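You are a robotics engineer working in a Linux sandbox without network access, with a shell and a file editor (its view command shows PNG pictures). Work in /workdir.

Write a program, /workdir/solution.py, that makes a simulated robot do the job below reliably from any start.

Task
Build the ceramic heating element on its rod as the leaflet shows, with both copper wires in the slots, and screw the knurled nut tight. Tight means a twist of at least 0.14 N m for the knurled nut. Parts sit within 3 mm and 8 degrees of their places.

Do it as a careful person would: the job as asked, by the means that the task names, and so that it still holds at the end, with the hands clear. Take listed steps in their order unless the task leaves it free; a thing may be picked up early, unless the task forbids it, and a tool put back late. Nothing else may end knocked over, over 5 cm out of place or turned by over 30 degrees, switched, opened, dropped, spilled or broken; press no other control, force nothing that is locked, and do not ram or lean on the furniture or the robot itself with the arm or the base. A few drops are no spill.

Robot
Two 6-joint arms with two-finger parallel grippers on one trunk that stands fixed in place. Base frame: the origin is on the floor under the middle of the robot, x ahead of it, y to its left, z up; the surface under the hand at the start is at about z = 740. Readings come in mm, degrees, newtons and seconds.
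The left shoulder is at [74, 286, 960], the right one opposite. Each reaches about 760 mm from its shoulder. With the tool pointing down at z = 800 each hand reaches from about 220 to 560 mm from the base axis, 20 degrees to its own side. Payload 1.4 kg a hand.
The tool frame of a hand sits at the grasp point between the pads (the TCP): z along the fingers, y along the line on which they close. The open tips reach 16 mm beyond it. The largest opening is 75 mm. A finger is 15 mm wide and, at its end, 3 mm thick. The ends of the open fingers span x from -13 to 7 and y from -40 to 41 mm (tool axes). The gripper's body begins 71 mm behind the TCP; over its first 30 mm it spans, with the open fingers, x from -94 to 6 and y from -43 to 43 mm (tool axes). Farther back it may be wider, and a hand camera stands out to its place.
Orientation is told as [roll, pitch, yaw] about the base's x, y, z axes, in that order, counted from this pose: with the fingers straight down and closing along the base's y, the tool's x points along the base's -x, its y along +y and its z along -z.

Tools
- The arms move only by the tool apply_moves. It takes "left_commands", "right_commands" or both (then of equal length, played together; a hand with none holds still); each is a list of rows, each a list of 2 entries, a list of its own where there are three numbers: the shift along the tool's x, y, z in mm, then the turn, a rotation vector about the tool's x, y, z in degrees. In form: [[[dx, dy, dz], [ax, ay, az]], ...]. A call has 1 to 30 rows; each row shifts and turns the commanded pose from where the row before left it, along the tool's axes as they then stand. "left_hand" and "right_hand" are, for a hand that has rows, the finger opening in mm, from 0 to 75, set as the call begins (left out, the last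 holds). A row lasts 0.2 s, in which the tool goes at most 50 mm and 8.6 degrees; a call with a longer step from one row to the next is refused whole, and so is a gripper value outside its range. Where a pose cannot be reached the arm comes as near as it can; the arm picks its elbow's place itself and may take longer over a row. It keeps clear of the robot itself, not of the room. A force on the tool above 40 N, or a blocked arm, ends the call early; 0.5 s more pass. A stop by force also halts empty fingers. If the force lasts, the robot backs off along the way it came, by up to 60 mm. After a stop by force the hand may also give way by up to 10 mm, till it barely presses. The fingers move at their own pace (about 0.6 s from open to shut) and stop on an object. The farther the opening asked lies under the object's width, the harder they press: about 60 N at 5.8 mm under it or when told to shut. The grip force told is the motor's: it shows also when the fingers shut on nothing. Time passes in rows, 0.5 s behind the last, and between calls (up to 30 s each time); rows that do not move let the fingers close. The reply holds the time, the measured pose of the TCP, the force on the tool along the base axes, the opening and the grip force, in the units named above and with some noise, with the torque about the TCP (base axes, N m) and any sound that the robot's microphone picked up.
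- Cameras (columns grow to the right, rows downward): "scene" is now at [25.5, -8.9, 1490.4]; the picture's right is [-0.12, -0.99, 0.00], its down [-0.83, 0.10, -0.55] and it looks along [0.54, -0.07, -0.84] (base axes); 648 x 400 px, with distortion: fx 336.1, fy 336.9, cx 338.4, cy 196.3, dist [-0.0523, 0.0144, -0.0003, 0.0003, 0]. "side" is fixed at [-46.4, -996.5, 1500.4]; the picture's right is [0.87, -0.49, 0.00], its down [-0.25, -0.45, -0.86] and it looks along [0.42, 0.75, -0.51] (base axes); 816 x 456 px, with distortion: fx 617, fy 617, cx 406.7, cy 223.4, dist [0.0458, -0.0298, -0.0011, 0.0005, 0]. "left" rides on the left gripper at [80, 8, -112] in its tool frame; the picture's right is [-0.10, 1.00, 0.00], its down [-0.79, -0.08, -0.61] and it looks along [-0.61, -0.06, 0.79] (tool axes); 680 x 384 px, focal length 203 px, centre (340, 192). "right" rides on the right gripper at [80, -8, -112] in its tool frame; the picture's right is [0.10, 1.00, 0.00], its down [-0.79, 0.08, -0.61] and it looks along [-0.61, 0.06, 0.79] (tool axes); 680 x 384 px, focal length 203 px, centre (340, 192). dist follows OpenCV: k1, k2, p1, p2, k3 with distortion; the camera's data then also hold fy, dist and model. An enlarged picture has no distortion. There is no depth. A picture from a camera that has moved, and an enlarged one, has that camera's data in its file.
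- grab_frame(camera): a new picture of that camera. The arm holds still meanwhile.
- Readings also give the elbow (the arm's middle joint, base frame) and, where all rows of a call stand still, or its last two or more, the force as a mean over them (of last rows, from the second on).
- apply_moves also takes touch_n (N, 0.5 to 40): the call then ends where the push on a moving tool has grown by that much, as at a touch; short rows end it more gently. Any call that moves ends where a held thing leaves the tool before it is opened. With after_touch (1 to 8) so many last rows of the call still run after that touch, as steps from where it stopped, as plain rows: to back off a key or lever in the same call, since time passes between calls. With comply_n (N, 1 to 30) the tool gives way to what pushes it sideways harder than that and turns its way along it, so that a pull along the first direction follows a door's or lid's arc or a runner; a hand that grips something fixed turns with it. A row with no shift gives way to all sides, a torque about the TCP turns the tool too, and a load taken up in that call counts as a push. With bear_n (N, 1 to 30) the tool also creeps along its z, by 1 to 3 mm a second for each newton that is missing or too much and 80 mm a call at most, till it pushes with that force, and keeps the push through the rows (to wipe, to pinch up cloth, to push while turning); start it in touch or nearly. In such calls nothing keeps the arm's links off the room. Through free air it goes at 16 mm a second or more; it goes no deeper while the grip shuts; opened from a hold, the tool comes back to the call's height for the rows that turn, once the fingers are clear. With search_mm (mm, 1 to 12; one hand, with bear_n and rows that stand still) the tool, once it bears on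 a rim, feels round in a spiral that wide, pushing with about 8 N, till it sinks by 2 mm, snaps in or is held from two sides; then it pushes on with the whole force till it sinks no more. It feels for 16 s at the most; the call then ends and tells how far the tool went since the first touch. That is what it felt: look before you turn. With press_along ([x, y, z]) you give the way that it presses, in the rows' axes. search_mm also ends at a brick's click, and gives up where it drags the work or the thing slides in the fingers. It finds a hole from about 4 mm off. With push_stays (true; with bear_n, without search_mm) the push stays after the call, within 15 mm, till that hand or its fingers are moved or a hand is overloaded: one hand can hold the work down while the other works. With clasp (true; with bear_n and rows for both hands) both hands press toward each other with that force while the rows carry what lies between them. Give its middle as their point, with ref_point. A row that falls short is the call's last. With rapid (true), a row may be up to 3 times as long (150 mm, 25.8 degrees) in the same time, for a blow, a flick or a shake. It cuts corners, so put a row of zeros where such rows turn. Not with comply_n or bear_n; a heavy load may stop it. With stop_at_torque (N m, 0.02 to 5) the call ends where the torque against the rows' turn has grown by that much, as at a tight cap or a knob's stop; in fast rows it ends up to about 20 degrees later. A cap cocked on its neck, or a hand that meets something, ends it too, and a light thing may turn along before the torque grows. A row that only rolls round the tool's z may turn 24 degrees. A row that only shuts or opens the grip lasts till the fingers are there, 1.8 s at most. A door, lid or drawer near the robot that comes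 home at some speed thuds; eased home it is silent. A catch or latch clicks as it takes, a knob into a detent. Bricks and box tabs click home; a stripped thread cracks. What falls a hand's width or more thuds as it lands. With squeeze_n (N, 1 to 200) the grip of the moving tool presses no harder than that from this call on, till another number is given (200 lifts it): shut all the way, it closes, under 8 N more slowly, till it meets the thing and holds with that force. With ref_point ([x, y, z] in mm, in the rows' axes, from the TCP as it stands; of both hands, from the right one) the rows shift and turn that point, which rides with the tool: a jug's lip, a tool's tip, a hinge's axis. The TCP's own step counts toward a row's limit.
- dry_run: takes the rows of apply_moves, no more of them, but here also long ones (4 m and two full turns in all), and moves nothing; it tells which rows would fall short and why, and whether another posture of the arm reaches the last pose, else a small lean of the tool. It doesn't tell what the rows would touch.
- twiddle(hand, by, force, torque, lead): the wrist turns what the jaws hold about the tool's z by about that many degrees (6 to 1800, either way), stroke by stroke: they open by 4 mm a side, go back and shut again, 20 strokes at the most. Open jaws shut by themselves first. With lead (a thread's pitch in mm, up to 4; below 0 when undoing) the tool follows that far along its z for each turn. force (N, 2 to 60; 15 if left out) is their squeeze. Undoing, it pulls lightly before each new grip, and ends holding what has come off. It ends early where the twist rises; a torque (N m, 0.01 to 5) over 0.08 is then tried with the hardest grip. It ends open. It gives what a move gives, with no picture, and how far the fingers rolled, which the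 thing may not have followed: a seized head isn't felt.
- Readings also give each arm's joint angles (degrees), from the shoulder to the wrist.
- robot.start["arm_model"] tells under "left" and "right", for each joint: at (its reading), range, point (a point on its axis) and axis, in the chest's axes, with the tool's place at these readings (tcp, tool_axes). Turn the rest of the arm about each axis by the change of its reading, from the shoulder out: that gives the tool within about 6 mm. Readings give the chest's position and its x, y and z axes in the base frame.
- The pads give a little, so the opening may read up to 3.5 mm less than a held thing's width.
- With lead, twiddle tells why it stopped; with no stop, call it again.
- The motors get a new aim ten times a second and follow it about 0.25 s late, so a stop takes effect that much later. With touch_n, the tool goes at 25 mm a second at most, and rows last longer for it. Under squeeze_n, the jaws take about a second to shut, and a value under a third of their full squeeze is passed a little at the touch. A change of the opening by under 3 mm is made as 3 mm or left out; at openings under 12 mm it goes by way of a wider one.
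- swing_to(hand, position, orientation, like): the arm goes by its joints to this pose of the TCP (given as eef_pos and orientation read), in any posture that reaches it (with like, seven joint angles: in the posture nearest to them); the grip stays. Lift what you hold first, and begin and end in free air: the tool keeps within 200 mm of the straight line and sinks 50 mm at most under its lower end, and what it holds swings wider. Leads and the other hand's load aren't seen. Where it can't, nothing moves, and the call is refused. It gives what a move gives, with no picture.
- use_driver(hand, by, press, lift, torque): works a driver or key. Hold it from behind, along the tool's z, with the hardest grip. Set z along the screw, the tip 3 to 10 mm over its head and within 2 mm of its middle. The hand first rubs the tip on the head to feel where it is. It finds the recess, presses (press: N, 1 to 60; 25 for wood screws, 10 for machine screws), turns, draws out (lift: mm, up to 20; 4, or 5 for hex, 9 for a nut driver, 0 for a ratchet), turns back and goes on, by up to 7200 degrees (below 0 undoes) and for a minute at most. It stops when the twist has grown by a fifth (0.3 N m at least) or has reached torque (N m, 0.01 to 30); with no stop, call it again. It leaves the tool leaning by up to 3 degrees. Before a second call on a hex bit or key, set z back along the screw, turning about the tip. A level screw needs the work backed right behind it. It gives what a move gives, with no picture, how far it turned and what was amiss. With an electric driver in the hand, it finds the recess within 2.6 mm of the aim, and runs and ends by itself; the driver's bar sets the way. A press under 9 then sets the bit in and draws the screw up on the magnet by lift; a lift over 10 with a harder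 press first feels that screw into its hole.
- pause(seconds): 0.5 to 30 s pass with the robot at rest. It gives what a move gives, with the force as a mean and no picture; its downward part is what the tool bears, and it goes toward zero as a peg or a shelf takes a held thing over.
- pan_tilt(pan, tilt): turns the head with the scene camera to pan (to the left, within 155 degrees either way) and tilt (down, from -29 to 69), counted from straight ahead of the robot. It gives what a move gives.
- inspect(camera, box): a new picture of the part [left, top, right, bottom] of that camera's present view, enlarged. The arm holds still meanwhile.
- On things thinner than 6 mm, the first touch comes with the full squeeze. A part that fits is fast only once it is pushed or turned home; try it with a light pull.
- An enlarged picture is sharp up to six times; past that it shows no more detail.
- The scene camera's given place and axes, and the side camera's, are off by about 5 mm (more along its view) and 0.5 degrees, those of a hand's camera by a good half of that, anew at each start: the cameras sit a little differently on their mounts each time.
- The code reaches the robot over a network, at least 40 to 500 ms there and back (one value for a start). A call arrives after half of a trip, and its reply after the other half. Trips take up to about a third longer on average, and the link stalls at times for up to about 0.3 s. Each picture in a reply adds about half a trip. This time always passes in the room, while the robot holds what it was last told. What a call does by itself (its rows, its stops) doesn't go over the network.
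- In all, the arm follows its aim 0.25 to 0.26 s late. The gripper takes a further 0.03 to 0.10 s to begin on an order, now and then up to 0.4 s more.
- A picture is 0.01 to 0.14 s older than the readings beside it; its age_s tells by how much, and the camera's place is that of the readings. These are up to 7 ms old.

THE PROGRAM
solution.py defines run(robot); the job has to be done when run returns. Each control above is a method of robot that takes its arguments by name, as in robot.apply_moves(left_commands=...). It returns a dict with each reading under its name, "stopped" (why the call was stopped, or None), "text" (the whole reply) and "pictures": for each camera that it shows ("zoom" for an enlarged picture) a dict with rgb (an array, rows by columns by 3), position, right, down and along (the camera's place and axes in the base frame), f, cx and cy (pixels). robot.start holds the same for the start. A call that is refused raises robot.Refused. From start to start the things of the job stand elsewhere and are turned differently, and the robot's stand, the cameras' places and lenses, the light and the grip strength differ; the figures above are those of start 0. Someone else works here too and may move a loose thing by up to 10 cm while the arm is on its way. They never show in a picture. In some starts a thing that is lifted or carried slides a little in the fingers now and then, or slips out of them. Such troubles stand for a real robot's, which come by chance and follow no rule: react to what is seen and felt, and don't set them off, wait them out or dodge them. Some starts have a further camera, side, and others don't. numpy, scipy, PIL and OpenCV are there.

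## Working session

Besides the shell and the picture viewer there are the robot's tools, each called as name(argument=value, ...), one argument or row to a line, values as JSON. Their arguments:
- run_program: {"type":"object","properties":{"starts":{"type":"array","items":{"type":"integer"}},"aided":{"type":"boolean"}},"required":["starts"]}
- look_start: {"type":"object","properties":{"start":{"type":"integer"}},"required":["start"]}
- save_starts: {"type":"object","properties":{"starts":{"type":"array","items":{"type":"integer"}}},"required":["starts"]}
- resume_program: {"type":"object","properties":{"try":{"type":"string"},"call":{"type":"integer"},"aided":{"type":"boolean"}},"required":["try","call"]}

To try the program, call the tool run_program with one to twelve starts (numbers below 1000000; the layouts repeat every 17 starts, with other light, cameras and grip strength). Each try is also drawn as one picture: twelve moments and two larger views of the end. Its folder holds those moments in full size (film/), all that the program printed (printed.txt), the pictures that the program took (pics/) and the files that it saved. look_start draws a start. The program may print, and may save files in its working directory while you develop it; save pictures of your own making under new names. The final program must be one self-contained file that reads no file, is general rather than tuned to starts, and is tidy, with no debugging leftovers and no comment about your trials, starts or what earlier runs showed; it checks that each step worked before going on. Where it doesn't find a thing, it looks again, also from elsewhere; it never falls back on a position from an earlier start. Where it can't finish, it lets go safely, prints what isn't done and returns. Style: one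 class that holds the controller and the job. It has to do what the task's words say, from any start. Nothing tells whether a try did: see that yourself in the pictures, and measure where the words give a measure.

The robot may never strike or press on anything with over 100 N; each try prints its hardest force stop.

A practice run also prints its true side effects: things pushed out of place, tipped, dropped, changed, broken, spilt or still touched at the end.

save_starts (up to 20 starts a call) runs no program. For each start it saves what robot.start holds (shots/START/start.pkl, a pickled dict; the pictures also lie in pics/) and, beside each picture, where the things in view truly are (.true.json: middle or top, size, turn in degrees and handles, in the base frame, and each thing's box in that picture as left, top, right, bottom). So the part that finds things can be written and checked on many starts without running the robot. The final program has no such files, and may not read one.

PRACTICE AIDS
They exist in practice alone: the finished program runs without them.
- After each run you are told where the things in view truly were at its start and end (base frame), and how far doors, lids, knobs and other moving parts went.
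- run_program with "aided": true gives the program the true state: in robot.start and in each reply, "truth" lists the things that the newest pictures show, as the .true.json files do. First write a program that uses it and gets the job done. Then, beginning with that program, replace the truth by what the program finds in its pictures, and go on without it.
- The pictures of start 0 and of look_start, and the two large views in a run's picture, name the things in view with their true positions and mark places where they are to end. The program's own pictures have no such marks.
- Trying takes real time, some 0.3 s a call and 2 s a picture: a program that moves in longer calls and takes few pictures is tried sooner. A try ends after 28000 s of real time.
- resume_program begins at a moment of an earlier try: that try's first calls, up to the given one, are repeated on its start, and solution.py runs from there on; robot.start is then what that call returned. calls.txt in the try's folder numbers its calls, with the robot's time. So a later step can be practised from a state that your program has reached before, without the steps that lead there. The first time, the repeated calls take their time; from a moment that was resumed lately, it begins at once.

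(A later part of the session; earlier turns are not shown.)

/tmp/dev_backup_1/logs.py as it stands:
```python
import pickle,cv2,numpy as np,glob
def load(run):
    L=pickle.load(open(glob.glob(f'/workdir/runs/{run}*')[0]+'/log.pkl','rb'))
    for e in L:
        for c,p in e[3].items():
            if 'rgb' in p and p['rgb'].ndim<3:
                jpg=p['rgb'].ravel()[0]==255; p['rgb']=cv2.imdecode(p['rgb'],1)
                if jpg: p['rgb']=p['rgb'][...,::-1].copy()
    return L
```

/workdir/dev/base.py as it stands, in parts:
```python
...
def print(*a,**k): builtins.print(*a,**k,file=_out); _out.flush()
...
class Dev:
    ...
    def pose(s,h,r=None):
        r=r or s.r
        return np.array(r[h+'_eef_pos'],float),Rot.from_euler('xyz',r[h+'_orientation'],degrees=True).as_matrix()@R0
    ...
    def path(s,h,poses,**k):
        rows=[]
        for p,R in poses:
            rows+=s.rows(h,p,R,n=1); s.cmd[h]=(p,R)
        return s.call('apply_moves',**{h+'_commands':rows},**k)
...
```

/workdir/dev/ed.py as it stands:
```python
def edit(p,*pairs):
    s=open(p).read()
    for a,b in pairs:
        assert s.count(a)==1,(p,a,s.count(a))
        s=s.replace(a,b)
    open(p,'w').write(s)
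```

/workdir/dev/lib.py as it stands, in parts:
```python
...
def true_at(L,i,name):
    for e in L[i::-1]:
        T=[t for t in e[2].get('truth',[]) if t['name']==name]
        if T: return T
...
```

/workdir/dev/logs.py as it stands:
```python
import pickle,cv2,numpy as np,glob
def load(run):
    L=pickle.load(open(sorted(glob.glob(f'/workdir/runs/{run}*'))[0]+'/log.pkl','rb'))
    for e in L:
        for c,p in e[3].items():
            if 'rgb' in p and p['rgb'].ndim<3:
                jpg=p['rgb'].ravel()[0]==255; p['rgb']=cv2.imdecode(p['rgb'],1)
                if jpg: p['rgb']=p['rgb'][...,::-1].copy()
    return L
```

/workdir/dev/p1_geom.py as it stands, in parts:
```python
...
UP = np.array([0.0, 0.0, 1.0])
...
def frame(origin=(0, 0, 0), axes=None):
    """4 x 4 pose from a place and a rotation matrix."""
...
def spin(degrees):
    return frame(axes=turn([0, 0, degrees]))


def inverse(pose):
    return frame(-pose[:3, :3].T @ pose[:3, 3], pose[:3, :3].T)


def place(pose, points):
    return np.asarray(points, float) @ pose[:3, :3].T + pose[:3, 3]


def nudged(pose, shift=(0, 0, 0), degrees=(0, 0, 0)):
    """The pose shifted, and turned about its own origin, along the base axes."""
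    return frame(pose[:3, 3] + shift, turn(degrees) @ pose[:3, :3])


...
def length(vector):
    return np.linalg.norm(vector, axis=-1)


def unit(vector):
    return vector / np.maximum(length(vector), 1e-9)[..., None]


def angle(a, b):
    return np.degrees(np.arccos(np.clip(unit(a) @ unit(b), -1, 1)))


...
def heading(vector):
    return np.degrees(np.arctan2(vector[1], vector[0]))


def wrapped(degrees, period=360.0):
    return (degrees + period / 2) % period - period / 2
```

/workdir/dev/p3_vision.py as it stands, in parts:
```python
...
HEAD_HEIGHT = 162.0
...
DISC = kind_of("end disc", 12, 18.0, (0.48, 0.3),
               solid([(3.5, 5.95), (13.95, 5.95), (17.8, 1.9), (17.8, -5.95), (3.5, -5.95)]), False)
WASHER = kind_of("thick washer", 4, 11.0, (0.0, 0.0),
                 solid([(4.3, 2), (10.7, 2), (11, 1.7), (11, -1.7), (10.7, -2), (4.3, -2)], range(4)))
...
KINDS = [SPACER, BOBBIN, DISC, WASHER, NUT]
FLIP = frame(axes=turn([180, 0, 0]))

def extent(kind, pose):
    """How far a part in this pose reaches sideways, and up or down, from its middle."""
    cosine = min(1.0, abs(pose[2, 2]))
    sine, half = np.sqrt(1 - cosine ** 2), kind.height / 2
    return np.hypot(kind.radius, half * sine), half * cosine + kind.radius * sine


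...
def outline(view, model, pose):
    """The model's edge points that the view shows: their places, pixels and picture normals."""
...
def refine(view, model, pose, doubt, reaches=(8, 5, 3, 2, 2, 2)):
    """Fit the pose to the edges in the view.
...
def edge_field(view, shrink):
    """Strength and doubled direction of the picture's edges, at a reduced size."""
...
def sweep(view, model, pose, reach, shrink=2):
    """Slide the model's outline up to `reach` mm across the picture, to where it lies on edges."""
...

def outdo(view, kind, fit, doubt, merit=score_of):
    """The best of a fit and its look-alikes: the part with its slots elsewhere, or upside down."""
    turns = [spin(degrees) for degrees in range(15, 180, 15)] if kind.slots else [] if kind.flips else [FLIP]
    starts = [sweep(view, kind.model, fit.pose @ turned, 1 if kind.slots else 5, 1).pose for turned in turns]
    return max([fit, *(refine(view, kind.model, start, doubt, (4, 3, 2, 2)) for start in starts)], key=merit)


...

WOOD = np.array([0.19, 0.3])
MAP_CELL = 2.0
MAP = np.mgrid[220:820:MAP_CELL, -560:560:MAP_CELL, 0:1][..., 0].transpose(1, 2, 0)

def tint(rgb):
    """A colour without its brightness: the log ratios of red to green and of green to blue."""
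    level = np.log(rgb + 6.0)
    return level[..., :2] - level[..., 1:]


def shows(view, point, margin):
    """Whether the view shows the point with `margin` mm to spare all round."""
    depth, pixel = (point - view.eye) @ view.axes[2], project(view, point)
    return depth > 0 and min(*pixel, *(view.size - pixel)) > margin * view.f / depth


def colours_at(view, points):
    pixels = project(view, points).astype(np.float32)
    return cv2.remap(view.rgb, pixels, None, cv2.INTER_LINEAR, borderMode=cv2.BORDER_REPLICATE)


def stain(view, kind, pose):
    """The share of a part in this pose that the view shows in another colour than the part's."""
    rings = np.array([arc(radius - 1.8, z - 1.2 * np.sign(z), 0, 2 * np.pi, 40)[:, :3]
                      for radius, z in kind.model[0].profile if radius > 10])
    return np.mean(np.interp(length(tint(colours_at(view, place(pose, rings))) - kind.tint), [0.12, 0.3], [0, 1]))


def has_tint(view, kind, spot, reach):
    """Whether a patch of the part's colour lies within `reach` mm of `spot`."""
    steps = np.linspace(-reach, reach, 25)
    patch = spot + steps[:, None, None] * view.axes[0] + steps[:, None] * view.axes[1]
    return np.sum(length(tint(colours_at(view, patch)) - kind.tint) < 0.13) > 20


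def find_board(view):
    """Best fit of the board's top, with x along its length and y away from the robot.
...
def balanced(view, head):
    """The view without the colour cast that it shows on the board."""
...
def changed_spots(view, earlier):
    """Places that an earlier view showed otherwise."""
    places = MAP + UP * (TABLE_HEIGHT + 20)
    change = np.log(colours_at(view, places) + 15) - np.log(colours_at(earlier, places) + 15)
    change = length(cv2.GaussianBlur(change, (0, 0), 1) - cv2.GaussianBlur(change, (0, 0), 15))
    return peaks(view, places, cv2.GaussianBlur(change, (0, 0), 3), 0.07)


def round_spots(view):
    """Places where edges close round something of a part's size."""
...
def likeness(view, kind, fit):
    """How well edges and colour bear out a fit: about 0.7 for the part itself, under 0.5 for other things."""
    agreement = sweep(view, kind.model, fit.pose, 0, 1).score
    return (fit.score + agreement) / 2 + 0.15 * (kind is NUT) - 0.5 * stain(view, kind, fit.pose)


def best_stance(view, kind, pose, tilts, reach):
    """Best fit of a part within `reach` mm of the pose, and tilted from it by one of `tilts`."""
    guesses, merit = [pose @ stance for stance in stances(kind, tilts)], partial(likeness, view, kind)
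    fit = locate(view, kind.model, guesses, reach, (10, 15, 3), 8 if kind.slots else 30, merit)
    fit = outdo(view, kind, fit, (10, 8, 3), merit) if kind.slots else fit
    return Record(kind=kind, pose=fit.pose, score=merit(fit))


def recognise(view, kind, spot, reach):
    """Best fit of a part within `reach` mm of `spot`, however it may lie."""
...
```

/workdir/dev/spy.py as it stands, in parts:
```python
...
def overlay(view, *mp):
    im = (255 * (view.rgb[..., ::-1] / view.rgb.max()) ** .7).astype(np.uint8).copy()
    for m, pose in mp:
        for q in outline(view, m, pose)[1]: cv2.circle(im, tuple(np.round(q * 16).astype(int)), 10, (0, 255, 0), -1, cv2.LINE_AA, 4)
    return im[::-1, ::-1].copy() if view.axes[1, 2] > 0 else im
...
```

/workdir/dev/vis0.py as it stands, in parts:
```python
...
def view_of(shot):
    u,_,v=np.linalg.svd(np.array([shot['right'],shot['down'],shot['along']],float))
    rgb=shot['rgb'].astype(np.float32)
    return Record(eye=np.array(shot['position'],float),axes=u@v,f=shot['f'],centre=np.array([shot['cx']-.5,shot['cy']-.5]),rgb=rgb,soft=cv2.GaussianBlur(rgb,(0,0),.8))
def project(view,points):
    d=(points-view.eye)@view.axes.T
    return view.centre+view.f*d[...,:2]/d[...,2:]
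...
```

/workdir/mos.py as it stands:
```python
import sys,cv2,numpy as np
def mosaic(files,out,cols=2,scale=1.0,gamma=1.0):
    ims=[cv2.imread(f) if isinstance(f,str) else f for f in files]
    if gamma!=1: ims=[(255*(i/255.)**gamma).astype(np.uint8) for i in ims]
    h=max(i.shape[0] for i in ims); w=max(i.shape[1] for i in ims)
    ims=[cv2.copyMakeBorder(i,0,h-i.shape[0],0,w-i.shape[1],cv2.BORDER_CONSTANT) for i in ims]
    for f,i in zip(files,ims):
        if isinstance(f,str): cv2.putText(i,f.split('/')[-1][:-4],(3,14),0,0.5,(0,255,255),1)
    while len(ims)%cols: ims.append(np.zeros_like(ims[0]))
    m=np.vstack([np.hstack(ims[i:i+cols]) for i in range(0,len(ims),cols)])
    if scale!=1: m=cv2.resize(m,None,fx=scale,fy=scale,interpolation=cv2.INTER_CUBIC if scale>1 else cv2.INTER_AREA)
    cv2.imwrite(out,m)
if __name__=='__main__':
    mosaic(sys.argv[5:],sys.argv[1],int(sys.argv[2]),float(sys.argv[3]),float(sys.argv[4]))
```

```bash
cd /workdir && cat > seg.py <<'E'
import sys,re,glob
run,a,b=sys.argv[1],int(sys.argv[2]),int(sys.argv[3]); n=0; k=0
for l in open(f'/workdir/runs/{run}/out.txt'):
    m=re.match(r'\[(\d+) ',l)
    if m: n=int(m.group(1))
    if a<=n<=b and k<70: print(re.sub(r' +',' ',l.rstrip())[:190]); k+=1
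E
cat > ev.sh <<'E'
for d in /workdir/runs/$1*; do echo "=== $(basename $d)"; grep -E "${2:-Setback|REGRASP|ENTER.*False|!!|Trace|Error|built|Not done|Stopped}" $d/out.txt | sed 's/  */ /g' | cut -c1-${3:-150} | uniq -c | head -${4:-24}; done
E
python3 seg.py 026_start12 252 350; sh ev.sh 026_start'[378]' ; sh ev.sh 026_start11
```

```text
[252 459s] PLAN knurled nut [ 447. -133. 759.] left direct yaw -7 lean 46 cost 0.5 [ 5. 0. 13.] 1.0
[254 466s] sight l ed nut 30 sc 0.67 ag 0.61 [-9.2 -7.5 -3.6 -3.9 0.3 -0. ] grip [47.7 -7.4 48.4] gap 45.8 [(445, -136, 759, -7, 0)]
[257 472s] sight l ed nut 6 sc 0.70 ag 0.60 [ 0.5 4. 1.5 -0.1 -0.3 0. ] grip [12.2 4.6 18. ] gap 45.8 [(445, -136, 759, -7, 0)]
[260 484s] settle 3 True [ 0.4 -1.4 1.5 -0.3 -0.2 -0. ]
[261 484s] sight l ed nut 6 sc 0.64 ag 0.53 [-0.7 0.9 0.3 -0. 0.6 -0. ] grip [ 6.8 2.1 12.9] gap 45.8 [(445, -136, 759, -7, 0)]
[263 492s] settle 2 True [ 0.1 0.7 -0. 0. 0. 0. ]
[264 492s] sight l ed nut 6 sc 0.66 ag 0.56 [ 0.1 -1.3 -0.1 0. -0.2 0. ] grip [ 5.2 -2. 13.5] gap 45.8 [(445, -136, 759, -7, 0)]
[265 496s] settle 1 True [-0.3 -0.7 1. -0.2 -0.1 -0. ]
[266 496s] sight l ed nut 6 sc 0.63 ag 0.56 [ 0.8 0.7 -0.2 -0. -0.1 0. ] grip [ 5.2 1.1 14.4] gap 45.8 [(445, -136, 759, -7, 0)]
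[269 500s] sight l ed nut 8 sc 0.65 ag 0.55 [-0.5 -4. 0.2 0.3 -0. -0. ] grip [ 5.2 -2.9 14.3] gap 23.0 [(441, -134, 798, -6, 2)]
 !! stopped 270 apply_moves stopped in row 6 (left hand): the held thing left the tool; the commanded pose is now the measured one
 !! sound 270 heard: thud
Setback: stopped in row 6 (left hand): the held thing left the tool; the commanded pose is now the measured one
[275 512s] SEAT knurled nut 0.06 off 7.7 [-5.7 -1. -5. -3.2 5.9 -0. ] [(408, -113, 759, 124, 180)] [(520, 100, 833, -90, 0)]
[275 512s] STEP 6 1
[281 512s] found knurled nut 0.7 [ 415. -112. 745.] tilt 15 [(408, -113, 759, 124, 180)]
[281 512s] SURVEY [(' nut', 406, -109, 762)]
[282 512s] PLAN knurled nut [ 406. -109. 762.] left direct yaw -21 lean 34 cost 0.4 [ 4. -0. 11.] 1.1
[284 521s] sight l ed nut 30 sc 0.38 ag 0.32 [ 8.8 -15.7 -20.9 -1.3 2.3 0.5] grip [ 34. -10.8 76.8] gap 45.5 [(408, -113, 759, 124, 180)]
Setback: the knurled nut is not where it was
[289 530s] SEAT knurled nut 0.05 off 7.6 [-5.7 -0.8 -4.9 -2.5 5.7 0.1] [(408, -113, 759, 124, 180)] [(520, 100, 833, -90, 0)]
[289 530s] STEP 6 2
[295 530s] found knurled nut 0.84 [ 416. -112. 745.] tilt 179 [(408, -113, 759, 124, 180)]
[295 530s] SURVEY [(' nut', 409, -110, 759)]
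[296 530s] PLAN knurled nut [ 409. -110. 759.] right REGRASP yaw 23 lean 50 cost 28.0 [ 4. 0. 13.] 7.3
[298 543s] sight r ed nut 30 sc 0.60 ag 0.53 [ 0.6 2.9 -9.1 38.9 173.5 -0. ] grip [49. 3.8 49.7] gap 47.1 [(408, -113, 759, 124, 180)]
[311 543s] PLAN knurled nut [ 410. -107. 759.] right direct yaw -37 lean 50 cost 4.2 [ 4. 0. 11.] 4.1
[313 551s] sight r ed nut 30 sc 0.63 ag 0.52 [ -1.1 2.3 -10.2 -1.1 -0. -0. ] grip [52.8 3.3 46.4] gap 47.1 [(408, -113, 759, 124, 180)]
[316 557s] sight r ed nut 6 sc 0.51 ag 0.45 [-0.6 0.7 0.8 0.1 0.3 -0. ] grip [16.7 2.4 16. ] gap 47.1 [(408, -113, 759, 124, 180)]
[319 568s] settle 3 True [ 1.6 -0.1 1.7 -0.1 -0.6 -0.2]
[320 568s] sight r ed nut 6 sc 0.52 ag 0.40 [-0.3 0.7 0.1 0.2 0.1 -0. ] grip [ 7.2 -0.8 10.6] gap 47.1 [(408, -113, 759, 124, 180)]
[322 576s] settle 2 True [ 1. -0.3 1.5 -0.3 -0.5 0.2]
[323 576s] sight r ed nut 6 sc 0.52 ag 0.42 [-0. 0.5 -0.4 0. -0.3 0. ] grip [ 6.7 -0.2 11.2] gap 47.1 [(408, -113, 759, 124, 180)]
[326 581s] sight r ed nut 8 sc 0.46 ag 0.32 [ 2.6 2.1 0.2 0.1 -0.9 0. ] grip [ 5.9 3.1 11.7] gap 23.1 [(405, -115, 803, 144, 179)]
[328 586s] sight r ed nut 8 sc 0.49 ag 0.32 [ 0.1 0.4 -0.1 -0. -0. 0. ] grip [ 5.7 3.1 12.1] gap 23.1 [(516, 102, 960, -108, 177)]
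[329 586s] rod fit 0.63 [ 3.1 -5. -0.7 1.2 -2.7 -8.9]
[333 600s] settle 3 True [ 0.4 0. -2.7 -0. 0.3 -0.1]
[334 600s] sight r ed nut 8 sc 0.48 ag 0.30 [ 0. 0.3 -0. 0.2 0. 0. ] grip [ 5.5 3.2 12.3] gap 23.1 [(521, 98, 933, -116, 179)]
[335 600s] rod fit 0.54 [ 0.8 -3.4 0.1 0.6 -2.6 -10.8]
[336 600s] rod fit 0.7 [ 1.5 -3.8 -0.2 0.5 -2.6 -11. ]
[336 600s] tip moved [ 0.7 -0.4 -0.3] az 61 err(fwd,left,up) [ 1.4 -0. -4.1] (520, 100, 833, -90, 0)
[341 621s] settle 5 True [ 0.8 0.1 -2.7 -0.1 0.2 -0.2]
[343 623s] sight r ed nut 8 sc 0.50 ag 0.31 [ 0.1 0.3 -0. -0.1 0. -0. ] grip [ 5.4 3.2 12.5] gap 23.1 [(520, 99, 920, -118, 179)]
[344 626s] twist load -60
[346 628s] sight r ed nut 8 sc 0.47 ag 0.28 [ 0.1 -0.4 -0. -0.7 0.3 -0. ] grip [ 5.3 2.9 12.6] gap 23.1 [(520, 98, 914, -177, 180)]
[346 628s] ENTER knurled nut True [ -1.6 -2.8 -12.5]
[348 631s] ALIGN right [-0.8 1.9 0.1] [ 2.1 1.7 -7. ]
[350 636s] SEAT knurled nut 0.74 off 3.4 [ 2.7 0.3 2.1 -0.1 -0.5 -0. ] [(520, 100, 914, -177, 180)] [(520, 100, 833, -91, 0)]
[350 636s] STEP 7 0
=== 026_start3
      1 The element is built and its nut is tight.
=== 026_start7
      1 Setback: the wound bobbin is not where it was
      1 [222 425s] PLAN thick washer [580. 15. 763.] right REGRASP yaw 83 lean 50 cost 23.2 [ 3. -0. 10.] 0.7
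      1 Setback: the thick washer is not where it was
      1 The element is built and its nut is tight.
=== 026_start8
      1 The element is built and its nut is tight.
=== 026_start11
      1 The element is built and its nut is tight.
```

```bash
cd /workdir && cat > dev/t49.py <<'E'
import glob,re,sys
import numpy as np
from collections import Counter
n=Counter()
for f in sorted(glob.glob('runs/0*/out.txt')):
    if int(f[5:8])<int(sys.argv[1]): continue
    L=open(f).read().split('\n'); prev=None
    for i,l in enumerate(L):
        if 'PLAN' in l: prev=None; k=0
        m=re.match(r'\[(\d+) (\d+)s\] sight (\w) (.{6}) 8 sc (\S+) ag \S+ \[(.*?)\] grip \[(.*?)\] gap (\S+)',l)
        if m:
            d=np.array(m.group(6).split(),float); g=np.array(m.group(7).split(),float)
            if prev is None: n[m.group(4)]+=1; k=0
            elif k<=2 and (np.linalg.norm(d[:3])>1.0 or np.linalg.norm(d[3:])>3): print(f[5:-8],m.group(1),m.group(4),'k',k,'slide',d,'from',prev[0],'to',g,'gap',prev[1],m.group(8),'sc',m.group(5))
            prev=(g,m.group(8),m.group(4)); k+=1
        if 'left the tool' in l and '!!' in l: print(f[5:-8],'DROP',l[13:60],prev)
print(n)
E
python3 dev/t49.py 10
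```

```text
021_start16 DROP 117 apply_moves stopped in row 5 (right hand):  None
021_start16 DROP 150 apply_moves stopped in row 5 (left hand): t None
025_start16 156 bobbin k 1 slide [-0.6 -0.3 -0.   0.1 -0.8 -3.6] from [-0.7  4.1  8.2] to [-0.2  4.1  7.7] gap 34.6 34.3 sc 0.68
025_start16 161 bobbin k 2 slide [ 0.1 -0.  -3.   1.1 -2.1 -0.6] from [-0.2  4.1  7.7] to [1.9 4.1 9.9] gap 34.3 34.3 sc 0.70
025_start16 322 d disc k 1 slide [ 0.1 -0.  -1.2  1.6 -2.9 -0. ] from [ 3.2  4.3 11.1] to [ 4.   4.2 11.9] gap 34.1 33.9 sc 0.76
025_start16 326 d disc k 2 slide [-0.  -0.1 -1.   1.3 -3.1  0.1] from [ 4.   4.2 11.9] to [ 4.8  4.3 12.7] gap 33.9 33.9 sc 0.74
025_start3 62 bobbin k 1 slide [-1.5  0.8 -0.  -0.   0.1  4.1] from [ 1.2  0.3 10. ] to [2.4 0.5 8.8] gap 35.0 34.8 sc 0.63
025_start3 152 bobbin k 1 slide [ 0.5 -0.3 -2.9 -0.1 -0.5  3.5] from [3.2 0.6 9.5] to [ 4.9  0.5 12. ] gap 34.5 34.3 sc 0.52
025_start3 189 bobbin k 1 slide [ 0.3 -0.2 -3.2 -0.6 -1.3 -0.2] from [2.6 0.5 9.7] to [ 4.6  0.5 12.3] gap 34.5 34.5 sc 0.76
025_start3 DROP 256 apply_moves stopped in row 8 (right hand):  (array([ 4.2, -3. , 10.8]), '20.5', 'washer')
025_start6 281 ed nut k 1 slide [-1.4 -2.8  0.6 -0.3  0.3 -0. ] from [ 2.2 -2.  14.3] to [ 4.  -2.1 11.7] gap 23.1 23.1 sc 0.70
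025_start6 285 ed nut k 2 slide [ 0.5  1.1 -0.3  0.1 -0.1 -0. ] from [ 4.  -2.1 11.7] to [ 3.2 -2.1 12.7] gap 23.1 23.1 sc 0.75
025_start7 41 spacer k 1 slide [-0.7  0.1 -3.6  0.  -0.7 -0.1] from [ 4.1 -0.1 10.5] to [ 7.3 -0.1 12.4] gap 34.0 34.0 sc 0.75
025_start7 144 bobbin k 1 slide [ 0.3  0.1 -1.8  0.4 -0.8 -0.7] from [ 1.8 -0.3  8.5] to [ 2.8 -0.3 10. ] gap 34.3 34.3 sc 0.77
025_start7 155 bobbin k 2 slide [ 0.1 -0.   1.3 -0.8  0.3 -0.2] from [ 2.8 -0.3 10. ] to [ 1.8 -0.4  9.1] gap 34.3 34.3 sc 0.77
025_start9 96 bobbin k 1 slide [ 0.1  0.1 -2.5  0.3 -0.5  1.4] from [3.1 0.4 9.7] to [ 4.7  0.4 11.6] gap 34.5 34.2 sc 0.72
026_start12 79 bobbin k 1 slide [ 0.9 -0.3 -2.5  1.   0.5  3.1] from [ 2.  -2.9  8.9] to [ 3.1 -2.9 11.4] gap 34.7 34.5 sc 0.74
026_start12 115 bobbin k 1 slide [-0.3  0.1 -0.1 -0.2 -0.2  4.3] from [ 5.8 -2.8  9.5] to [ 6.1 -2.9  9.3] gap 34.8 34.6 sc 0.74
026_start12 205 d disc k 1 slide [ 0.4 -0.2 -3.4  1.   0.6 -0. ] from [ 1.6 -2.9  8.6] to [ 3.7 -2.9 11.3] gap 34.3 34.1 sc 0.77
026_start12 DROP 270 apply_moves stopped in row 6 (left hand): t (array([ 5.2, -2.9, 14.3]), '23.0', 'ed nut')
026_start13 103 bobbin k 1 slide [ 1.  -0.5 -0.   0.   0.5  3.7] from [3.4 0.9 9.5] to [ 2.6  0.8 10.3] gap 34.8 34.8 sc 0.78
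026_start15 39 spacer k 1 slide [-0.8 -0.3 -0.  -0.1 -0.1 -3. ] from [ 2.  -0.7  7.7] to [ 2.6 -0.7  7. ] gap 34.8 34.8 sc 0.80
026_start15 133 bobbin k 1 slide [ 0.3 -0.2 -4.8 -0.  -0.3  1.1] from [ 3.5 -0.6  9.6] to [ 6.7 -0.7 13.3] gap 34.5 34.2 sc 0.76
026_start15 206 d disc k 1 slide [ 0.2  0.  -4.7 -3.2  3.4 -0. ] from [ 3.5  3.1 10.8] to [ 6.8  3.  14.2] gap 34.2 34.2 sc 0.82
026_start3 178 d disc k 1 slide [ 0.8  0.7 -0.2  0.2 -0.1  0. ] from [ 3.1 -3.   8. ] to [ 2.5 -2.9  8.9] gap 34.3 34.3 sc 0.83
026_start3 238 ed nut k 1 slide [ 1.  -0.1 -0.2 -0.1 -0.  -0. ] from [ 5.8  0.6 13. ] to [ 5.2  0.5 13.9] gap 24.0 24.0 sc 0.67
026_start7 33 spacer k 1 slide [-0.6  0.1 -0.1 -0.2 -0.1 -4.9] from [ 1.4 -0.3  8.6] to [ 1.9 -0.3  8.2] gap 35.0 34.3 sc 0.84
026_start7 294 ed nut k 2 slide [-0.1 -0.5 -4.4  2.9 -1.8 -0.1] from [ 5.4  1.1 12.7] to [ 9.   1.  15.3] gap 23.8 23.1 sc 0.69
026_start9 DROP 319 apply_moves stopped in row 14 (right hand): (array([ 5.9,  0.5, 12.1]), '22.8', 'ed nut')
026_start9 DROP 408 apply_moves stopped in row 16 (right hand): (array([ 3. ,  0.6, 15.1]), '23.1', 'ed nut')
Counter({'bobbin': 65, 'spacer': 22, 'd disc': 16, 'ed nut': 15, 'washer': 12})
```

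```bash
cd /workdir && R=runs/026_start12; Q=runs/026_start9; python3 mos.py pics/m1.png 3 0.8 1 $R/v0281_fitnut.jpg $R/v0284_nut.jpg $R/v0298_nut.jpg $R/v0320_nut.jpg $R/v0326_nut.jpg $R/v0350_seat.jpg $Q/v0369_nut.jpg $Q/v0389_nut.jpg $Q/v0407_nut.jpg $Q/v0421_nut.jpg $Q/v0433_nut.jpg $Q/v0466_nut.jpg
```

```text
(no output)
```

View /workdir/pics/m1.png

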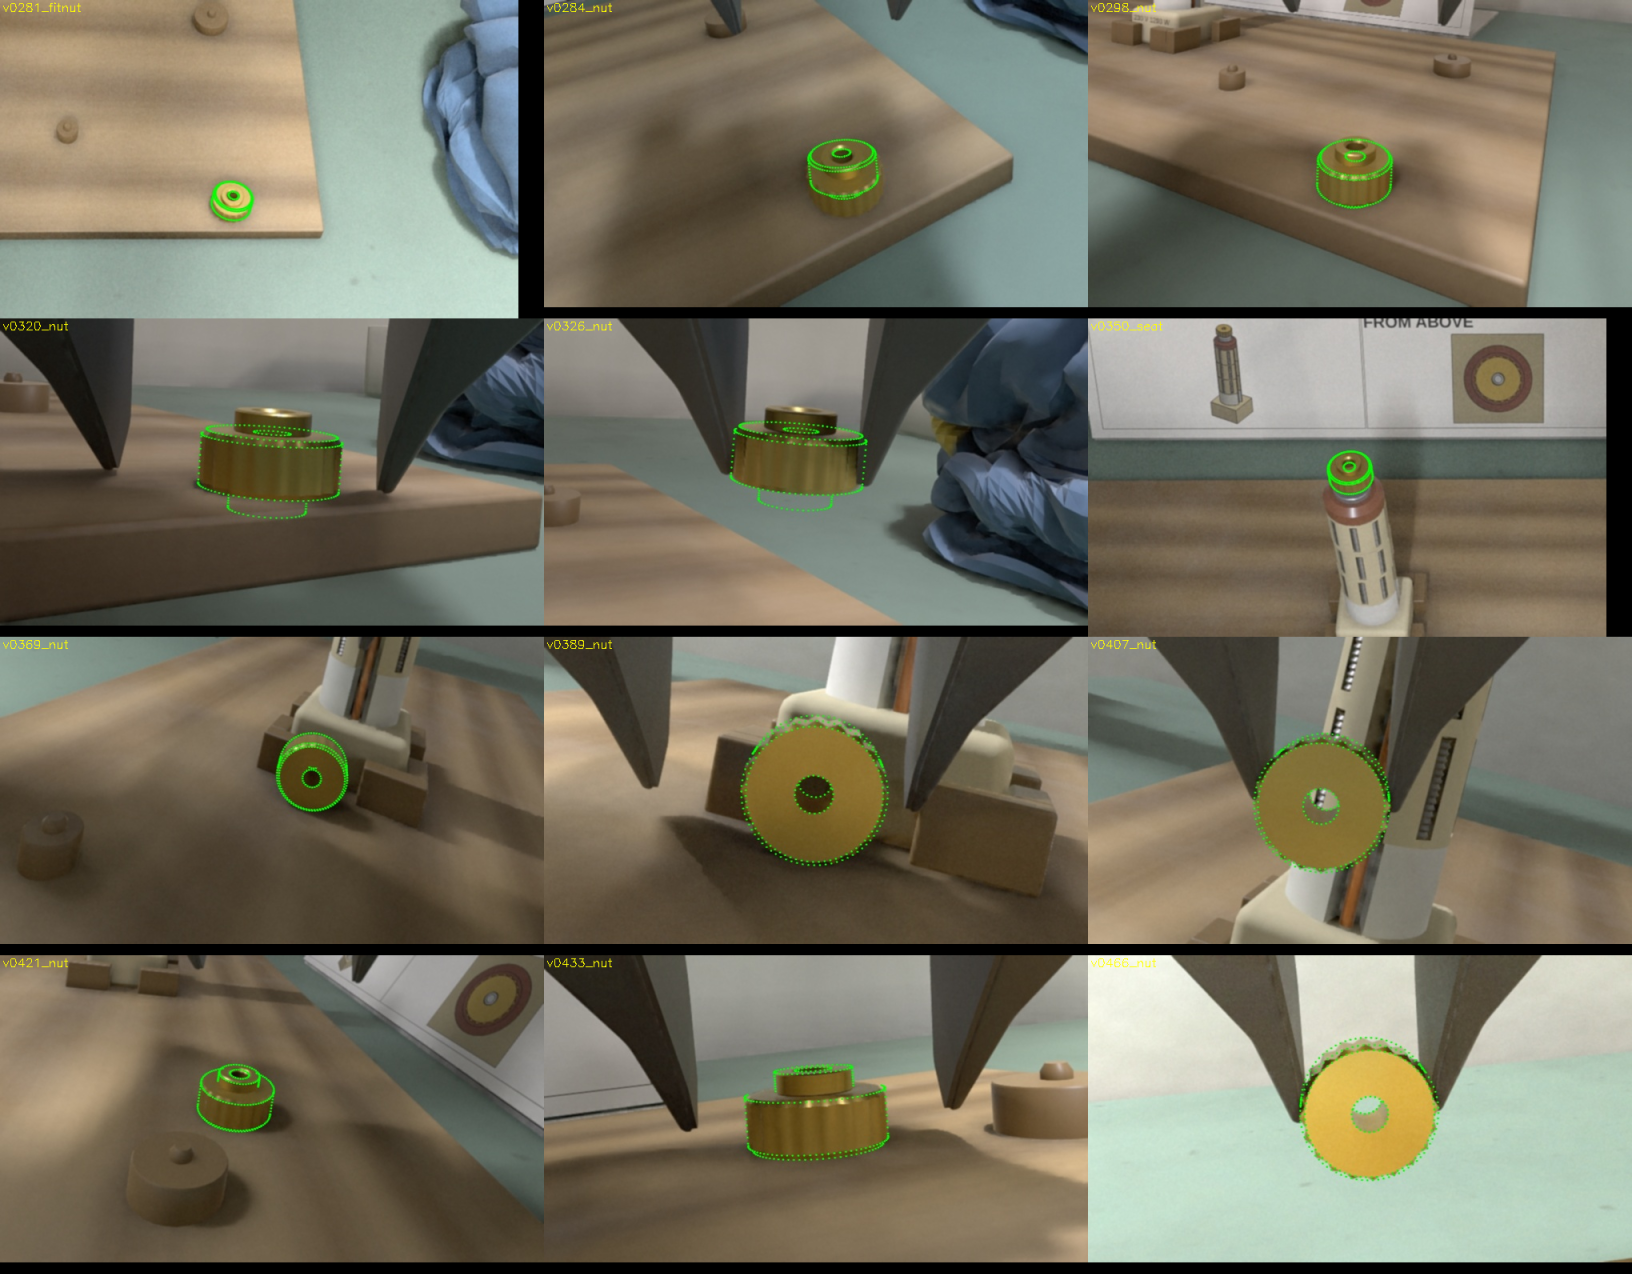

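```bash
cd /workdir && tar czf bak/run026.tgz dev/p[0-9]_*.py dev/spy.py && cat > dev/t50.py <<'E'
# collect survey samples: (run, view idx, spot, head) with truth
import sys; sys.path.insert(0,'dev')
from lib import *
import pickle
def surveys(L):
    ov=[i for i,e in enumerate(L) if e[0]=='inspect' and e[1]['camera']=='scene' and e[1]['box'][3]-e[1]['box'][1]>200]
    out=[]
    for i in ov[1:]:
        j=i+1
        while j<len(L) and L[j][0]=='inspect' and L[j][1]['camera']=='scene': j+=1
        out.append((i,list(range(i+1,j))))
    return ov[0],out
def truths(L,i):
    return [t for k in KINDS for t in (true_at(L,i,k.name) or [])]
if __name__=='__main__':
    S=[]
    for run in sys.argv[2:]:
        L=load(run); o,sv=surveys(L); head=nudged(find_board(view_of(L[o][3]['zoom'])).pose,UP*HEAD_HEIGHT)
        first=view_of(L[sv[0][0]][3]['zoom']); done=[]
        for i,zs in sv[:6]:
            ov=view_of(L[i][3]['zoom']); T=truths(L,i); V={z:view_of(L[z][3]['zoom']) for z in zs}
            for spot in changed_spots(ov,first)+round_spots(ov):
                l=place(inverse(head),spot)
                if abs(l[0])>380 or l[1]>215 or length(l[:2])<40: continue
                z=next((z for z in zs if shows(V[z],spot,42)),None)
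                if z is None: continue
                near=[t for t in T if length(np.cross(np.array(t['centre'])-ov.eye,unit(spot-ov.eye)))<38]
                key=tuple((t['name'],round(t['tilt']/10)) for t in near)
                if any(k==key and length(s-spot)<20 for k,s in done): continue
                done.append((key,spot)); p=dict(L[z][3]['zoom']); p['rgb']=cv2.imencode('.png',p['rgb'])[1] if 0 else cv2.imencode('.jpg',p['rgb'],[1,97,cv2.IMWRITE_JPEG_SAMPLING_FACTOR,cv2.IMWRITE_JPEG_SAMPLING_FACTOR_444])[1]
                S.append(dict(run=run,z=z,spot=spot,head=head,near=near,pic=p))
        print(run,len(S))
    pickle.dump(S,open(sys.argv[1],'wb'))
E
mkdir -p data; python3 dev/t50.py data/sv1.pkl 026_start0 026_start3 026_start7 026_start9 026_start10 026_start12 025_start3; python3 dev/t50.py data/sv2.pkl  026_start13 026_start14 026_start15 026_start8 026_start11 025_start16 021_start16 025_start6; ls -la data
```

```text
026_start0 228
026_start3 291
026_start7 470
026_start9 631
026_start10 796
026_start12 1023
025_start3 1189
026_start13 303
026_start14 534
026_start15 666
026_start8 733
026_start11 823
025_start16 1022
021_start16 1238
025_start6 1356
total 221156
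drwxr-xr-x 2 agent agent      4096 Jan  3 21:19 .
drwxr-xr-x 9 agent agent      4096 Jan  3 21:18 ..
-rw-r--r-- 1 agent agent  97564947 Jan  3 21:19 sv1.pkl
-rw-r--r-- 1 agent agent 128887912 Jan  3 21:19 sv2.pkl
```

```bash
cd /workdir && cat > /tmp/e.py <<'E'
import sys; sys.path.insert(0,'dev')
from ed import edit
edit('dev/p3_vision.py',
('''def outdo(view, kind, fit, doubt, merit=score_of):
    """The best of a fit and its look-alikes: the part with its slots elsewhere, or upside down."""
    turns = [spin(degrees) for degrees in range(15, 180, 15)] if kind.slots else [] if kind.flips else [FLIP]
    starts = [sweep(view, kind.model, fit.pose @ turned, 1 if kind.slots else 5, 1).pose for turned in turns]
    return max([fit, *(refine(view, kind.model, start, doubt, (4, 3, 2, 2)) for start in starts)], key=merit)
''','''def agreement(view, kind, fit):
    """How well the picture's edges run along all of a part's outline, from 0 to 1.

    Each direction counts alike, and inner edges as much as outer ones: a straight line or a plain ring will not do.
    """
    points, pixels, normals = outline(view, kind.model, fit.pose)
    phi = 2 * np.arctan2(normals[:, 1], normals[:, 0])
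    field = edge_field(view, 1)[tuple(np.round(pixels).astype(int).T[::-1])]
    inner = length(place(inverse(fit.pose), points)[:, :2]) < 0.85 * kind.radius
    groups = np.maximum(0, np.cos(phi - np.arange(4)[:, None] * np.pi / 2)) ** 2
    groups = np.vstack([groups * inner, groups * ~inner])
    sizes = groups.sum(1) + 1e-6
    matches = groups @ (field[:, 0] * np.cos(phi) + field[:, 1] * np.sin(phi)) / sizes
    return np.average(np.sqrt(np.maximum(0, matches)), weights=sizes / (sizes + 3)) ** 2


def outdo(view, kind, fit, doubt):
    """The best of a fit and its look-alikes: the part with its slots elsewhere, or upside down."""
    turns = [spin(degrees) for degrees in range(15, 180 * kind.slots, 15)] + [overturn(kind)] * (not kind.flips)
    fits = [fit, *(refine(view, kind.model, fit.pose @ turned, doubt, (4, 3, 2, 2)) for turned in turns)]
    return max(fits, key=lambda rival: rival.score + agreement(view, kind, rival))
'''),
('''def extent(kind, pose):''','''def overturn(kind):
    """The move that turns a part upside down about its waist."""
    return frame(2 * kind.waist * UP) @ FLIP


def extent(kind, pose):'''),
('''(17.8, -5.95), (3.5, -5.95)]), False)''','''(17.8, -5.95), (3.5, -5.95)]), False, -2.0)'''),
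('''    agreement = sweep(view, kind.model, fit.pose, 0, 1).score
    return (fit.score + agreement) / 2 + 0.15''','''    return (fit.score + 3 * agreement(view, kind, fit)) / 4 + 0.15'''),
('''def stain(view, kind, pose):''','''def off_tint(view, kind, points):
    """How far the colours at these points are from a part's. What is overexposed may be paler than the part."""
    rgb = colours_at(view, points)
    palest = np.where(rgb.max(-1, keepdims=True) > GLARE, 0, kind.tint)
    return length(tint(rgb) - np.clip(tint(rgb), palest, kind.tint))


def stain(view, kind, pose):'''),
('''np.interp(length(tint(colours_at(view, place(pose, rings))) - kind.tint), [0.12''','''np.interp(off_tint(view, kind, place(pose, rings)), [0.12'''),
('''np.sum(length(tint(colours_at(view, patch)) - kind.tint) < 0.13)''','''np.sum(off_tint(view, kind, patch) < 0.13)'''),
('''WOOD = np.array([0.19, 0.3])
''','''WOOD = np.array([0.19, 0.3])
GLARE = 235
'''))
E
python3 /tmp/e.py && cat > dev/t51.py <<'E'
import sys; sys.path.insert(0,'dev')
from lib import *
import pickle,random,time
S=pickle.load(open(sys.argv[1],'rb')); random.seed(1); random.shuffle(S); out=[]; neg={k.name:0 for k in KINDS}; seen=[]
for s in S:
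    p=dict(s['pic']); p['rgb']=cv2.imdecode(p['rgb'],1); v=balanced(view_of(p),s['head'])
    for k in KINDS:
        T=[t for t in s['near'] if t['name']==k.name]
        if T:
            key=(s['run'],k.name,tuple(T[0]['centre']))
            if key in seen or length(np.cross(np.array(T[0]['centre'])+s['head'][:3,3]*[1,0,0]-[520,0,0]-v.eye,unit(s['spot']-v.eye)))>18: continue
            seen.append(key)
            if not has_tint(v,k,s['spot'],20): print('NO TINT',key); continue
        elif neg[k.name]>=(40 if k is WASHER else 22) or not has_tint(v,k,s['spot'],20): continue
        else: neg[k.name]+=1
        r=recognise(v,k,s['spot'],24); f=refine(v,k.model,r.pose,(1,1),(2,))
        out.append((k.name,bool(T),round(r.score,2),round(f.score,2),round(sweep(v,k.model,r.pose,0,1).score,2),round(agreement(v,k,r),2),round(stain(v,k,r.pose),2),round(angle(r.pose[:3,2],UP)),T and T[0]['tilt'],T and k.slots and round(wrapped(heading(r.pose[:3,0])-T[0]['yaw'],180)),s['run'],s['z'],[t['name'][-4:] for t in s['near']]))
pickle.dump(out,open(sys.argv[1]+'.out','wb'))
E
cat > dev/t52.py <<'E'
import pickle,numpy as np
O=pickle.load(open('data/sv1.pkl.out','rb'))+pickle.load(open('data/sv2.pkl.out','rb'))
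f=lambda o:' '.join(str(x) for x in o[2:])
for n in sorted({o[0] for o in O}):
    P=sorted([o for o in O if o[0]==n and o[1]],key=lambda o:o[2]); N=sorted([o for o in O if o[0]==n and not o[1]],key=lambda o:-o[2])
    print('==',n,len(P),len(N),'pos pct',np.percentile([o[2] for o in P],[10,50,90]))
    for o in P[:4]+[o for o in P[4:] if min(abs(o[7]-o[8]),abs(180-o[7]-o[8]) if n[-3:] not in('nut','isc') else 999)>12 or o[8]<10 and abs(o[9])>6]: print('  +',f(o))
    for o in N[:4]: print('  -',f(o))
E
time (OMP_NUM_THREADS=1 python3 dev/t51.py data/sv1.pkl & OMP_NUM_THREADS=1 python3 dev/t51.py data/sv2.pkl; wait); python3 dev/t52.py
```

```text
Traceback (most recent call last):
  File "/workdir/dev/t51.py", line 16, in <module>
    r=recognise(v,k,s['spot'],24); f=refine(v,k.model,r.pose,(1,1),(2,))
  File "/workdir/solution.py", line 612, in recognise
    REGRASP_COST = 7.0
                   ^^^
  File "/workdir/solution.py", line 606, in best_stance
    + [(-44, 0, -125, 34), (-44, 0, -175, 36), (-44, 0, -225, 45),
    ^^^^^^^^^^^^^^^^^^^^^^^^^^^^^^^^^^^
TypeError: outdo() takes 4 positional arguments but 5 were given
Traceback (most recent call last):
  File "/workdir/dev/t51.py", line 16, in <module>
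    r=recognise(v,k,s['spot'],24); f=refine(v,k.model,r.pose,(1,1),(2,))
  File "/workdir/solution.py", line 612, in recognise
    REGRASP_COST = 7.0
                   ^^^
  File "/workdir/solution.py", line 606, in best_stance
    + [(-44, 0, -125, 34), (-44, 0, -175, 36), (-44, 0, -225, 45),
    ^^^^^^^^^^^^^^^^^^^^^^^^^^^^^^^^^^^
TypeError: outdo() takes 4 positional arguments but 5 were given

real	0m0.634s
user	0m0.915s
sys	0m0.279s
Traceback (most recent call last):
  File "/workdir/dev/t52.py", line 2, in <module>
    O=pickle.load(open('data/sv1.pkl.out','rb'))+pickle.load(open('data/sv2.pkl.out','rb'))
                  ~~~~^^^^^^^^^^^^^^^^^^^^^^^^^
FileNotFoundError: [Errno 2] No such file or directory: 'data/sv1.pkl.out'
```

```bash
cd /workdir && cat > /tmp/e.py <<'E'
import sys; sys.path.insert(0,'dev')
from ed import edit
edit('dev/p3_vision.py',
('''    fit = outdo(view, kind, fit, (10, 8, 3), merit) if kind.slots else fit
''','''    fit = outdo(view, kind, fit, (10, 8, 3))
'''))
E
python3 /tmp/e.py; time (OMP_NUM_THREADS=1 python3 dev/t51.py data/sv1.pkl & OMP_NUM_THREADS=1 python3 dev/t51.py data/sv2.pkl; wait); python3 dev/t52.py
```

```text
== cold spacer 23 44 pos pct [0.43  0.76  0.834]
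  + 0.21 0.61 0.55 0.41 0.5 91 0 88 025_start16 201 ['acer', 'bbin']
  + 0.36 0.5 0.38 0.39 0.1 5 0 1 021_start16 172 ['acer']
  + 0.43 0.68 0.53 0.35 0.0 47 35 -27 025_start16 8 ['acer']
  + 0.43 0.68 0.54 0.35 0.0 47 35 -27 021_start16 8 ['acer']
  - 0.61 0.68 0.57 0.59 0.0 92 [] [] 026_start9 147 []
  - 0.47 0.67 0.67 0.43 0.05 49 [] [] 026_start14 10 []
  - 0.45 0.61 0.53 0.4 0.0 93 [] [] 025_start3 265 []
  - 0.42 0.78 0.67 0.65 0.52 1 [] [] 026_start14 167 ['bbin']
== end disc 23 44 pos pct [0.27  0.68  0.708]
  + 0.22 0.35 0.3 0.27 0.15 143 0 False 026_start9 327 ['bbin', 'bbin', 'disc', 'sher']
  + 0.22 0.35 0.3 0.29 0.17 51 0 False 026_start15 231 ['bbin', 'bbin', 'disc']
  + 0.26 0.39 0.4 0.36 0.21 156 0 False 026_start0 358 ['bbin', 'bbin', 'disc']
  + 0.31 0.33 0.3 0.35 0.07 115 0 False 026_start10 252 ['bbin', 'disc']
  + 0.31 0.44 0.38 0.31 0.08 169 0 False 025_start3 270 ['bbin', 'bbin', 'disc']
  + 0.32 0.45 0.33 0.32 0.06 144 5 False 026_start7 231 ['bbin', 'bbin', 'bbin', 'disc']
  + 0.33 0.45 0.36 0.32 0.05 160 0 False 026_start14 257 ['bbin', 'bbin', 'bbin', 'disc']
  + 0.39 0.45 0.36 0.38 0.02 153 0 False 026_start13 285 ['bbin', 'bbin', 'disc']
  - 0.5 0.71 0.59 0.68 0.39 178 [] [] 021_start16 300 ['bbin']
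  - 0.48 0.45 0.56 0.66 0.27 111 [] [] 026_start0 270 ['bbin']
  - 0.48 0.52 0.57 0.67 0.3 109 [] [] 026_start0 270 ['bbin']
  - 0.48 0.63 0.58 0.68 0.37 178 [] [] 026_start0 129 ['acer']
== knurled nut 18 44 pos pct [0.532 0.835 0.87 ]
  + 0.21 0.42 0.3 0.29 0.52 113 90 False 026_start9 329 [' nut']
  + 0.42 0.53 0.39 0.3 0.17 88 62 False 025_start16 9 [' nut']
  + 0.58 0.75 0.49 0.44 0.17 63 62 False 021_start16 10 [' nut']
  + 0.67 0.6 0.66 0.61 0.19 173 180 False 026_start9 418 [' nut']
  + 0.85 0.58 0.8 0.77 0.05 7 180 False 026_start12 281 [' nut']
  - 0.48 0.38 0.35 0.33 0.01 154 [] [] 026_start14 290 []
  - 0.45 0.33 0.33 0.31 0.03 126 [] [] 026_start14 16 []
  - 0.44 0.36 0.34 0.31 0.07 151 [] [] 026_start7 8 ['bbin']
  - 0.44 0.32 0.33 0.32 0.05 121 [] [] 026_start7 106 ['bbin']
== thick washer 18 80 pos pct [0.645 0.8   0.836]
  + 0.37 0.45 0.46 0.34 0.0 32 0 False 026_start9 327 ['bbin', 'bbin', 'disc', 'sher']
  + 0.54 0.69 0.6 0.62 0.2 88 90 False 025_start3 266 ['sher']
  + 0.69 0.74 0.76 0.68 0.0 1 0 False 025_start16 382 ['sher']
  + 0.78 0.69 0.84 0.81 0.0 3 0 False 026_start7 7 ['sher']
  - 0.68 0.78 0.69 0.67 0.0 89 [] [] 021_start16 8 ['acer']
  - 0.6 0.74 0.67 0.59 0.0 86 [] [] 026_start13 82 []
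  - 0.58 0.73 0.66 0.55 0.0 89 [] [] 026_start14 298 []
  - 0.55 0.63 0.8 0.51 0.0 90 [] [] 026_start13 75 ['acer']
== wound bobbin 65 44 pos pct [0.434 0.73  0.78 ]
  + 0.03 0.51 0.34 0.12 0.36 9 0 -55 026_start13 285 ['bbin', 'bbin', 'disc']
  + 0.18 0.43 0.35 0.11 0.02 2 0 -2 025_start3 270 ['acer', 'bbin', 'bbin', 'bbin', 'disc']
  + 0.18 0.41 0.34 0.12 0.02 0 0 79 026_start10 252 ['bbin', 'bbin', 'bbin', 'disc']
  + 0.2 0.46 0.38 0.14 0.03 2 0 44 026_start9 327 ['acer', 'bbin', 'bbin', 'bbin', 'disc']
  + 0.26 0.47 0.37 0.26 0.12 91 0 85 026_start13 191 ['acer', 'bbin', 'bbin']
  + 0.43 0.59 0.47 0.44 0.1 89 0 89 025_start16 201 ['acer', 'bbin']
  + 0.44 0.61 0.43 0.4 0.03 91 5 -87 026_start7 231 ['acer', 'bbin', 'bbin', 'bbin']
  - 0.63 0.57 0.69 0.68 0.03 29 [] [] 026_start11 10 []
  - 0.54 0.54 0.55 0.57 0.04 50 [] [] 025_start3 10 ['acer']
  - 0.42 0.42 0.4 0.42 0.0 70 [] [] 026_start14 9 ['disc']
  - 0.41 0.47 0.44 0.49 0.14 70 [] [] 026_start3 14 []
real	2m6.820s
user	4m0.110s
sys	0m1.230s
```

```bash
cd /workdir && cat > /tmp/e.py <<'E'
import sys; sys.path.insert(0,'dev')
from ed import edit
edit('dev/t51.py',("            if key in seen or","            if T[0]['centre'][2]>780 or key in seen or"),
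("[t['name'][-4:] for t in s['near']]))","[t['name'][-4:] for t in s['near']]))\n        c=project(v,r.pose[:3,3]); g=lambda im:cv2.resize(cv2.getRectSubPix(im,(130,130),tuple(map(float,c))),(195,195),interpolation=cv2.INTER_CUBIC); crops.append(np.hstack([g(overlay(v)),g(overlay(v,(k.model,r.pose)))]))"),
("out=[];","out=[]; crops=[];"),("pickle.dump(out,","pickle.dump([o+(c,) for o,c in zip(out,crops)],"))
E
python3 /tmp/e.py; cat > dev/t52.py <<'E'
import pickle,numpy as np,cv2,sys
sys.path.insert(0,'.'); from mos import mosaic
O=pickle.load(open('data/sv1.pkl.out','rb'))+pickle.load(open('data/sv2.pkl.out','rb')); ims=[]
def f(o):
    cv2.putText(o[-1],f'{len(ims)} {o[0][-6:]} {"+" if o[1] else "-"}{o[2]}',(3,14),0,.5,(0,255,255),1); ims.append(o[-1]); return f'#{len(ims)-1} '+' '.join(str(x) for x in o[2:-1])
for n in sorted({o[0] for o in O}):
    P=sorted([o for o in O if o[0]==n and o[1]],key=lambda o:o[2]); N=sorted([o for o in O if o[0]==n and not o[1]],key=lambda o:-o[2])
    print('==',n,len(P),len(N),'pos pct',np.percentile([o[2] for o in P],[10,50,90]))
    for o in P[:3]+[o for o in P[3:] if min(abs(o[7]-o[8]),abs(180-o[7]-o[8]) if n[-3:] not in('nut','isc') else 999)>12 or o[8]<10 and abs(o[9])>6]: print('  +',f(o))
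    for o in N[:3]: print('  -',f(o))
mosaic(ims,'pics/m1.png',4)
E
(OMP_NUM_THREADS=1 python3 dev/t51.py data/sv1.pkl & OMP_NUM_THREADS=1 python3 dev/t51.py data/sv2.pkl; wait); python3 dev/t52.py
```

```text
== cold spacer 21 44 pos pct [0.67 0.76 0.84]
  + #0 0.43 0.68 0.53 0.35 0.0 47 35 -27 025_start16 8 ['acer']
  + #1 0.43 0.68 0.54 0.35 0.0 47 35 -27 021_start16 8 ['acer']
  + #2 0.67 0.84 0.75 0.78 0.26 1 0 -1 026_start0 129 ['acer']
  - #3 0.61 0.68 0.57 0.59 0.0 92 [] [] 026_start9 147 []
  - #4 0.47 0.67 0.67 0.43 0.05 49 [] [] 026_start14 10 []
  - #5 0.45 0.61 0.53 0.4 0.0 93 [] [] 025_start3 265 []
== end disc 15 44 pos pct [0.642 0.7   0.71 ]
  + #6 0.57 0.72 0.59 0.56 0.05 1 0 False 026_start12 10 ['disc']
  + #7 0.63 0.67 0.69 0.65 0.05 2 0 False 026_start11 11 ['disc']
  + #8 0.66 0.69 0.7 0.67 0.02 2 0 False 025_start6 11 ['disc']
  - #9 0.5 0.71 0.59 0.68 0.39 178 [] [] 021_start16 300 ['bbin']
  - #10 0.48 0.45 0.56 0.66 0.27 111 [] [] 026_start0 270 ['bbin']
  - #11 0.48 0.52 0.57 0.67 0.3 109 [] [] 026_start0 270 ['bbin']
== knurled nut 18 44 pos pct [0.532 0.835 0.87 ]
  + #12 0.21 0.42 0.3 0.29 0.52 113 90 False 026_start9 329 [' nut']
  + #13 0.42 0.53 0.39 0.3 0.17 88 62 False 025_start16 9 [' nut']
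  + #14 0.58 0.75 0.49 0.44 0.17 63 62 False 021_start16 10 [' nut']
  + #15 0.85 0.58 0.8 0.77 0.05 7 180 False 026_start12 281 [' nut']
  - #16 0.48 0.38 0.35 0.33 0.01 154 [] [] 026_start14 290 []
  - #17 0.45 0.33 0.33 0.31 0.03 126 [] [] 026_start14 16 []
  - #18 0.44 0.36 0.34 0.31 0.07 151 [] [] 026_start7 8 ['bbin']
== thick washer 17 80 pos pct [0.744 0.8   0.838]
  + #19 0.54 0.69 0.6 0.62 0.2 88 90 False 025_start3 266 ['sher']
  + #20 0.69 0.74 0.76 0.68 0.0 1 0 False 025_start16 382 ['sher']
  + #21 0.78 0.69 0.84 0.81 0.0 3 0 False 026_start7 7 ['sher']
  - #22 0.68 0.78 0.69 0.67 0.0 89 [] [] 021_start16 8 ['acer']
  - #23 0.6 0.74 0.67 0.59 0.0 86 [] [] 026_start13 82 []
  - #24 0.58 0.73 0.66 0.55 0.0 89 [] [] 026_start14 298 []
== wound bobbin 57 44 pos pct [0.632 0.73  0.78 ]
  + #25 0.54 0.73 0.72 0.55 0.1 0 0 0 025_start6 15 ['bbin']
  + #26 0.58 0.8 0.69 0.58 0.11 0 0 0 026_start13 9 ['bbin']
  + #27 0.6 0.6 0.68 0.63 0.03 1 0 2 026_start10 11 ['bbin']
  - #28 0.63 0.57 0.69 0.68 0.03 29 [] [] 026_start11 10 []
  - #29 0.54 0.54 0.55 0.57 0.04 50 [] [] 025_start3 10 ['acer']
  - #30 0.42 0.42 0.4 0.42 0.0 70 [] [] 026_start14 9 ['disc']
```

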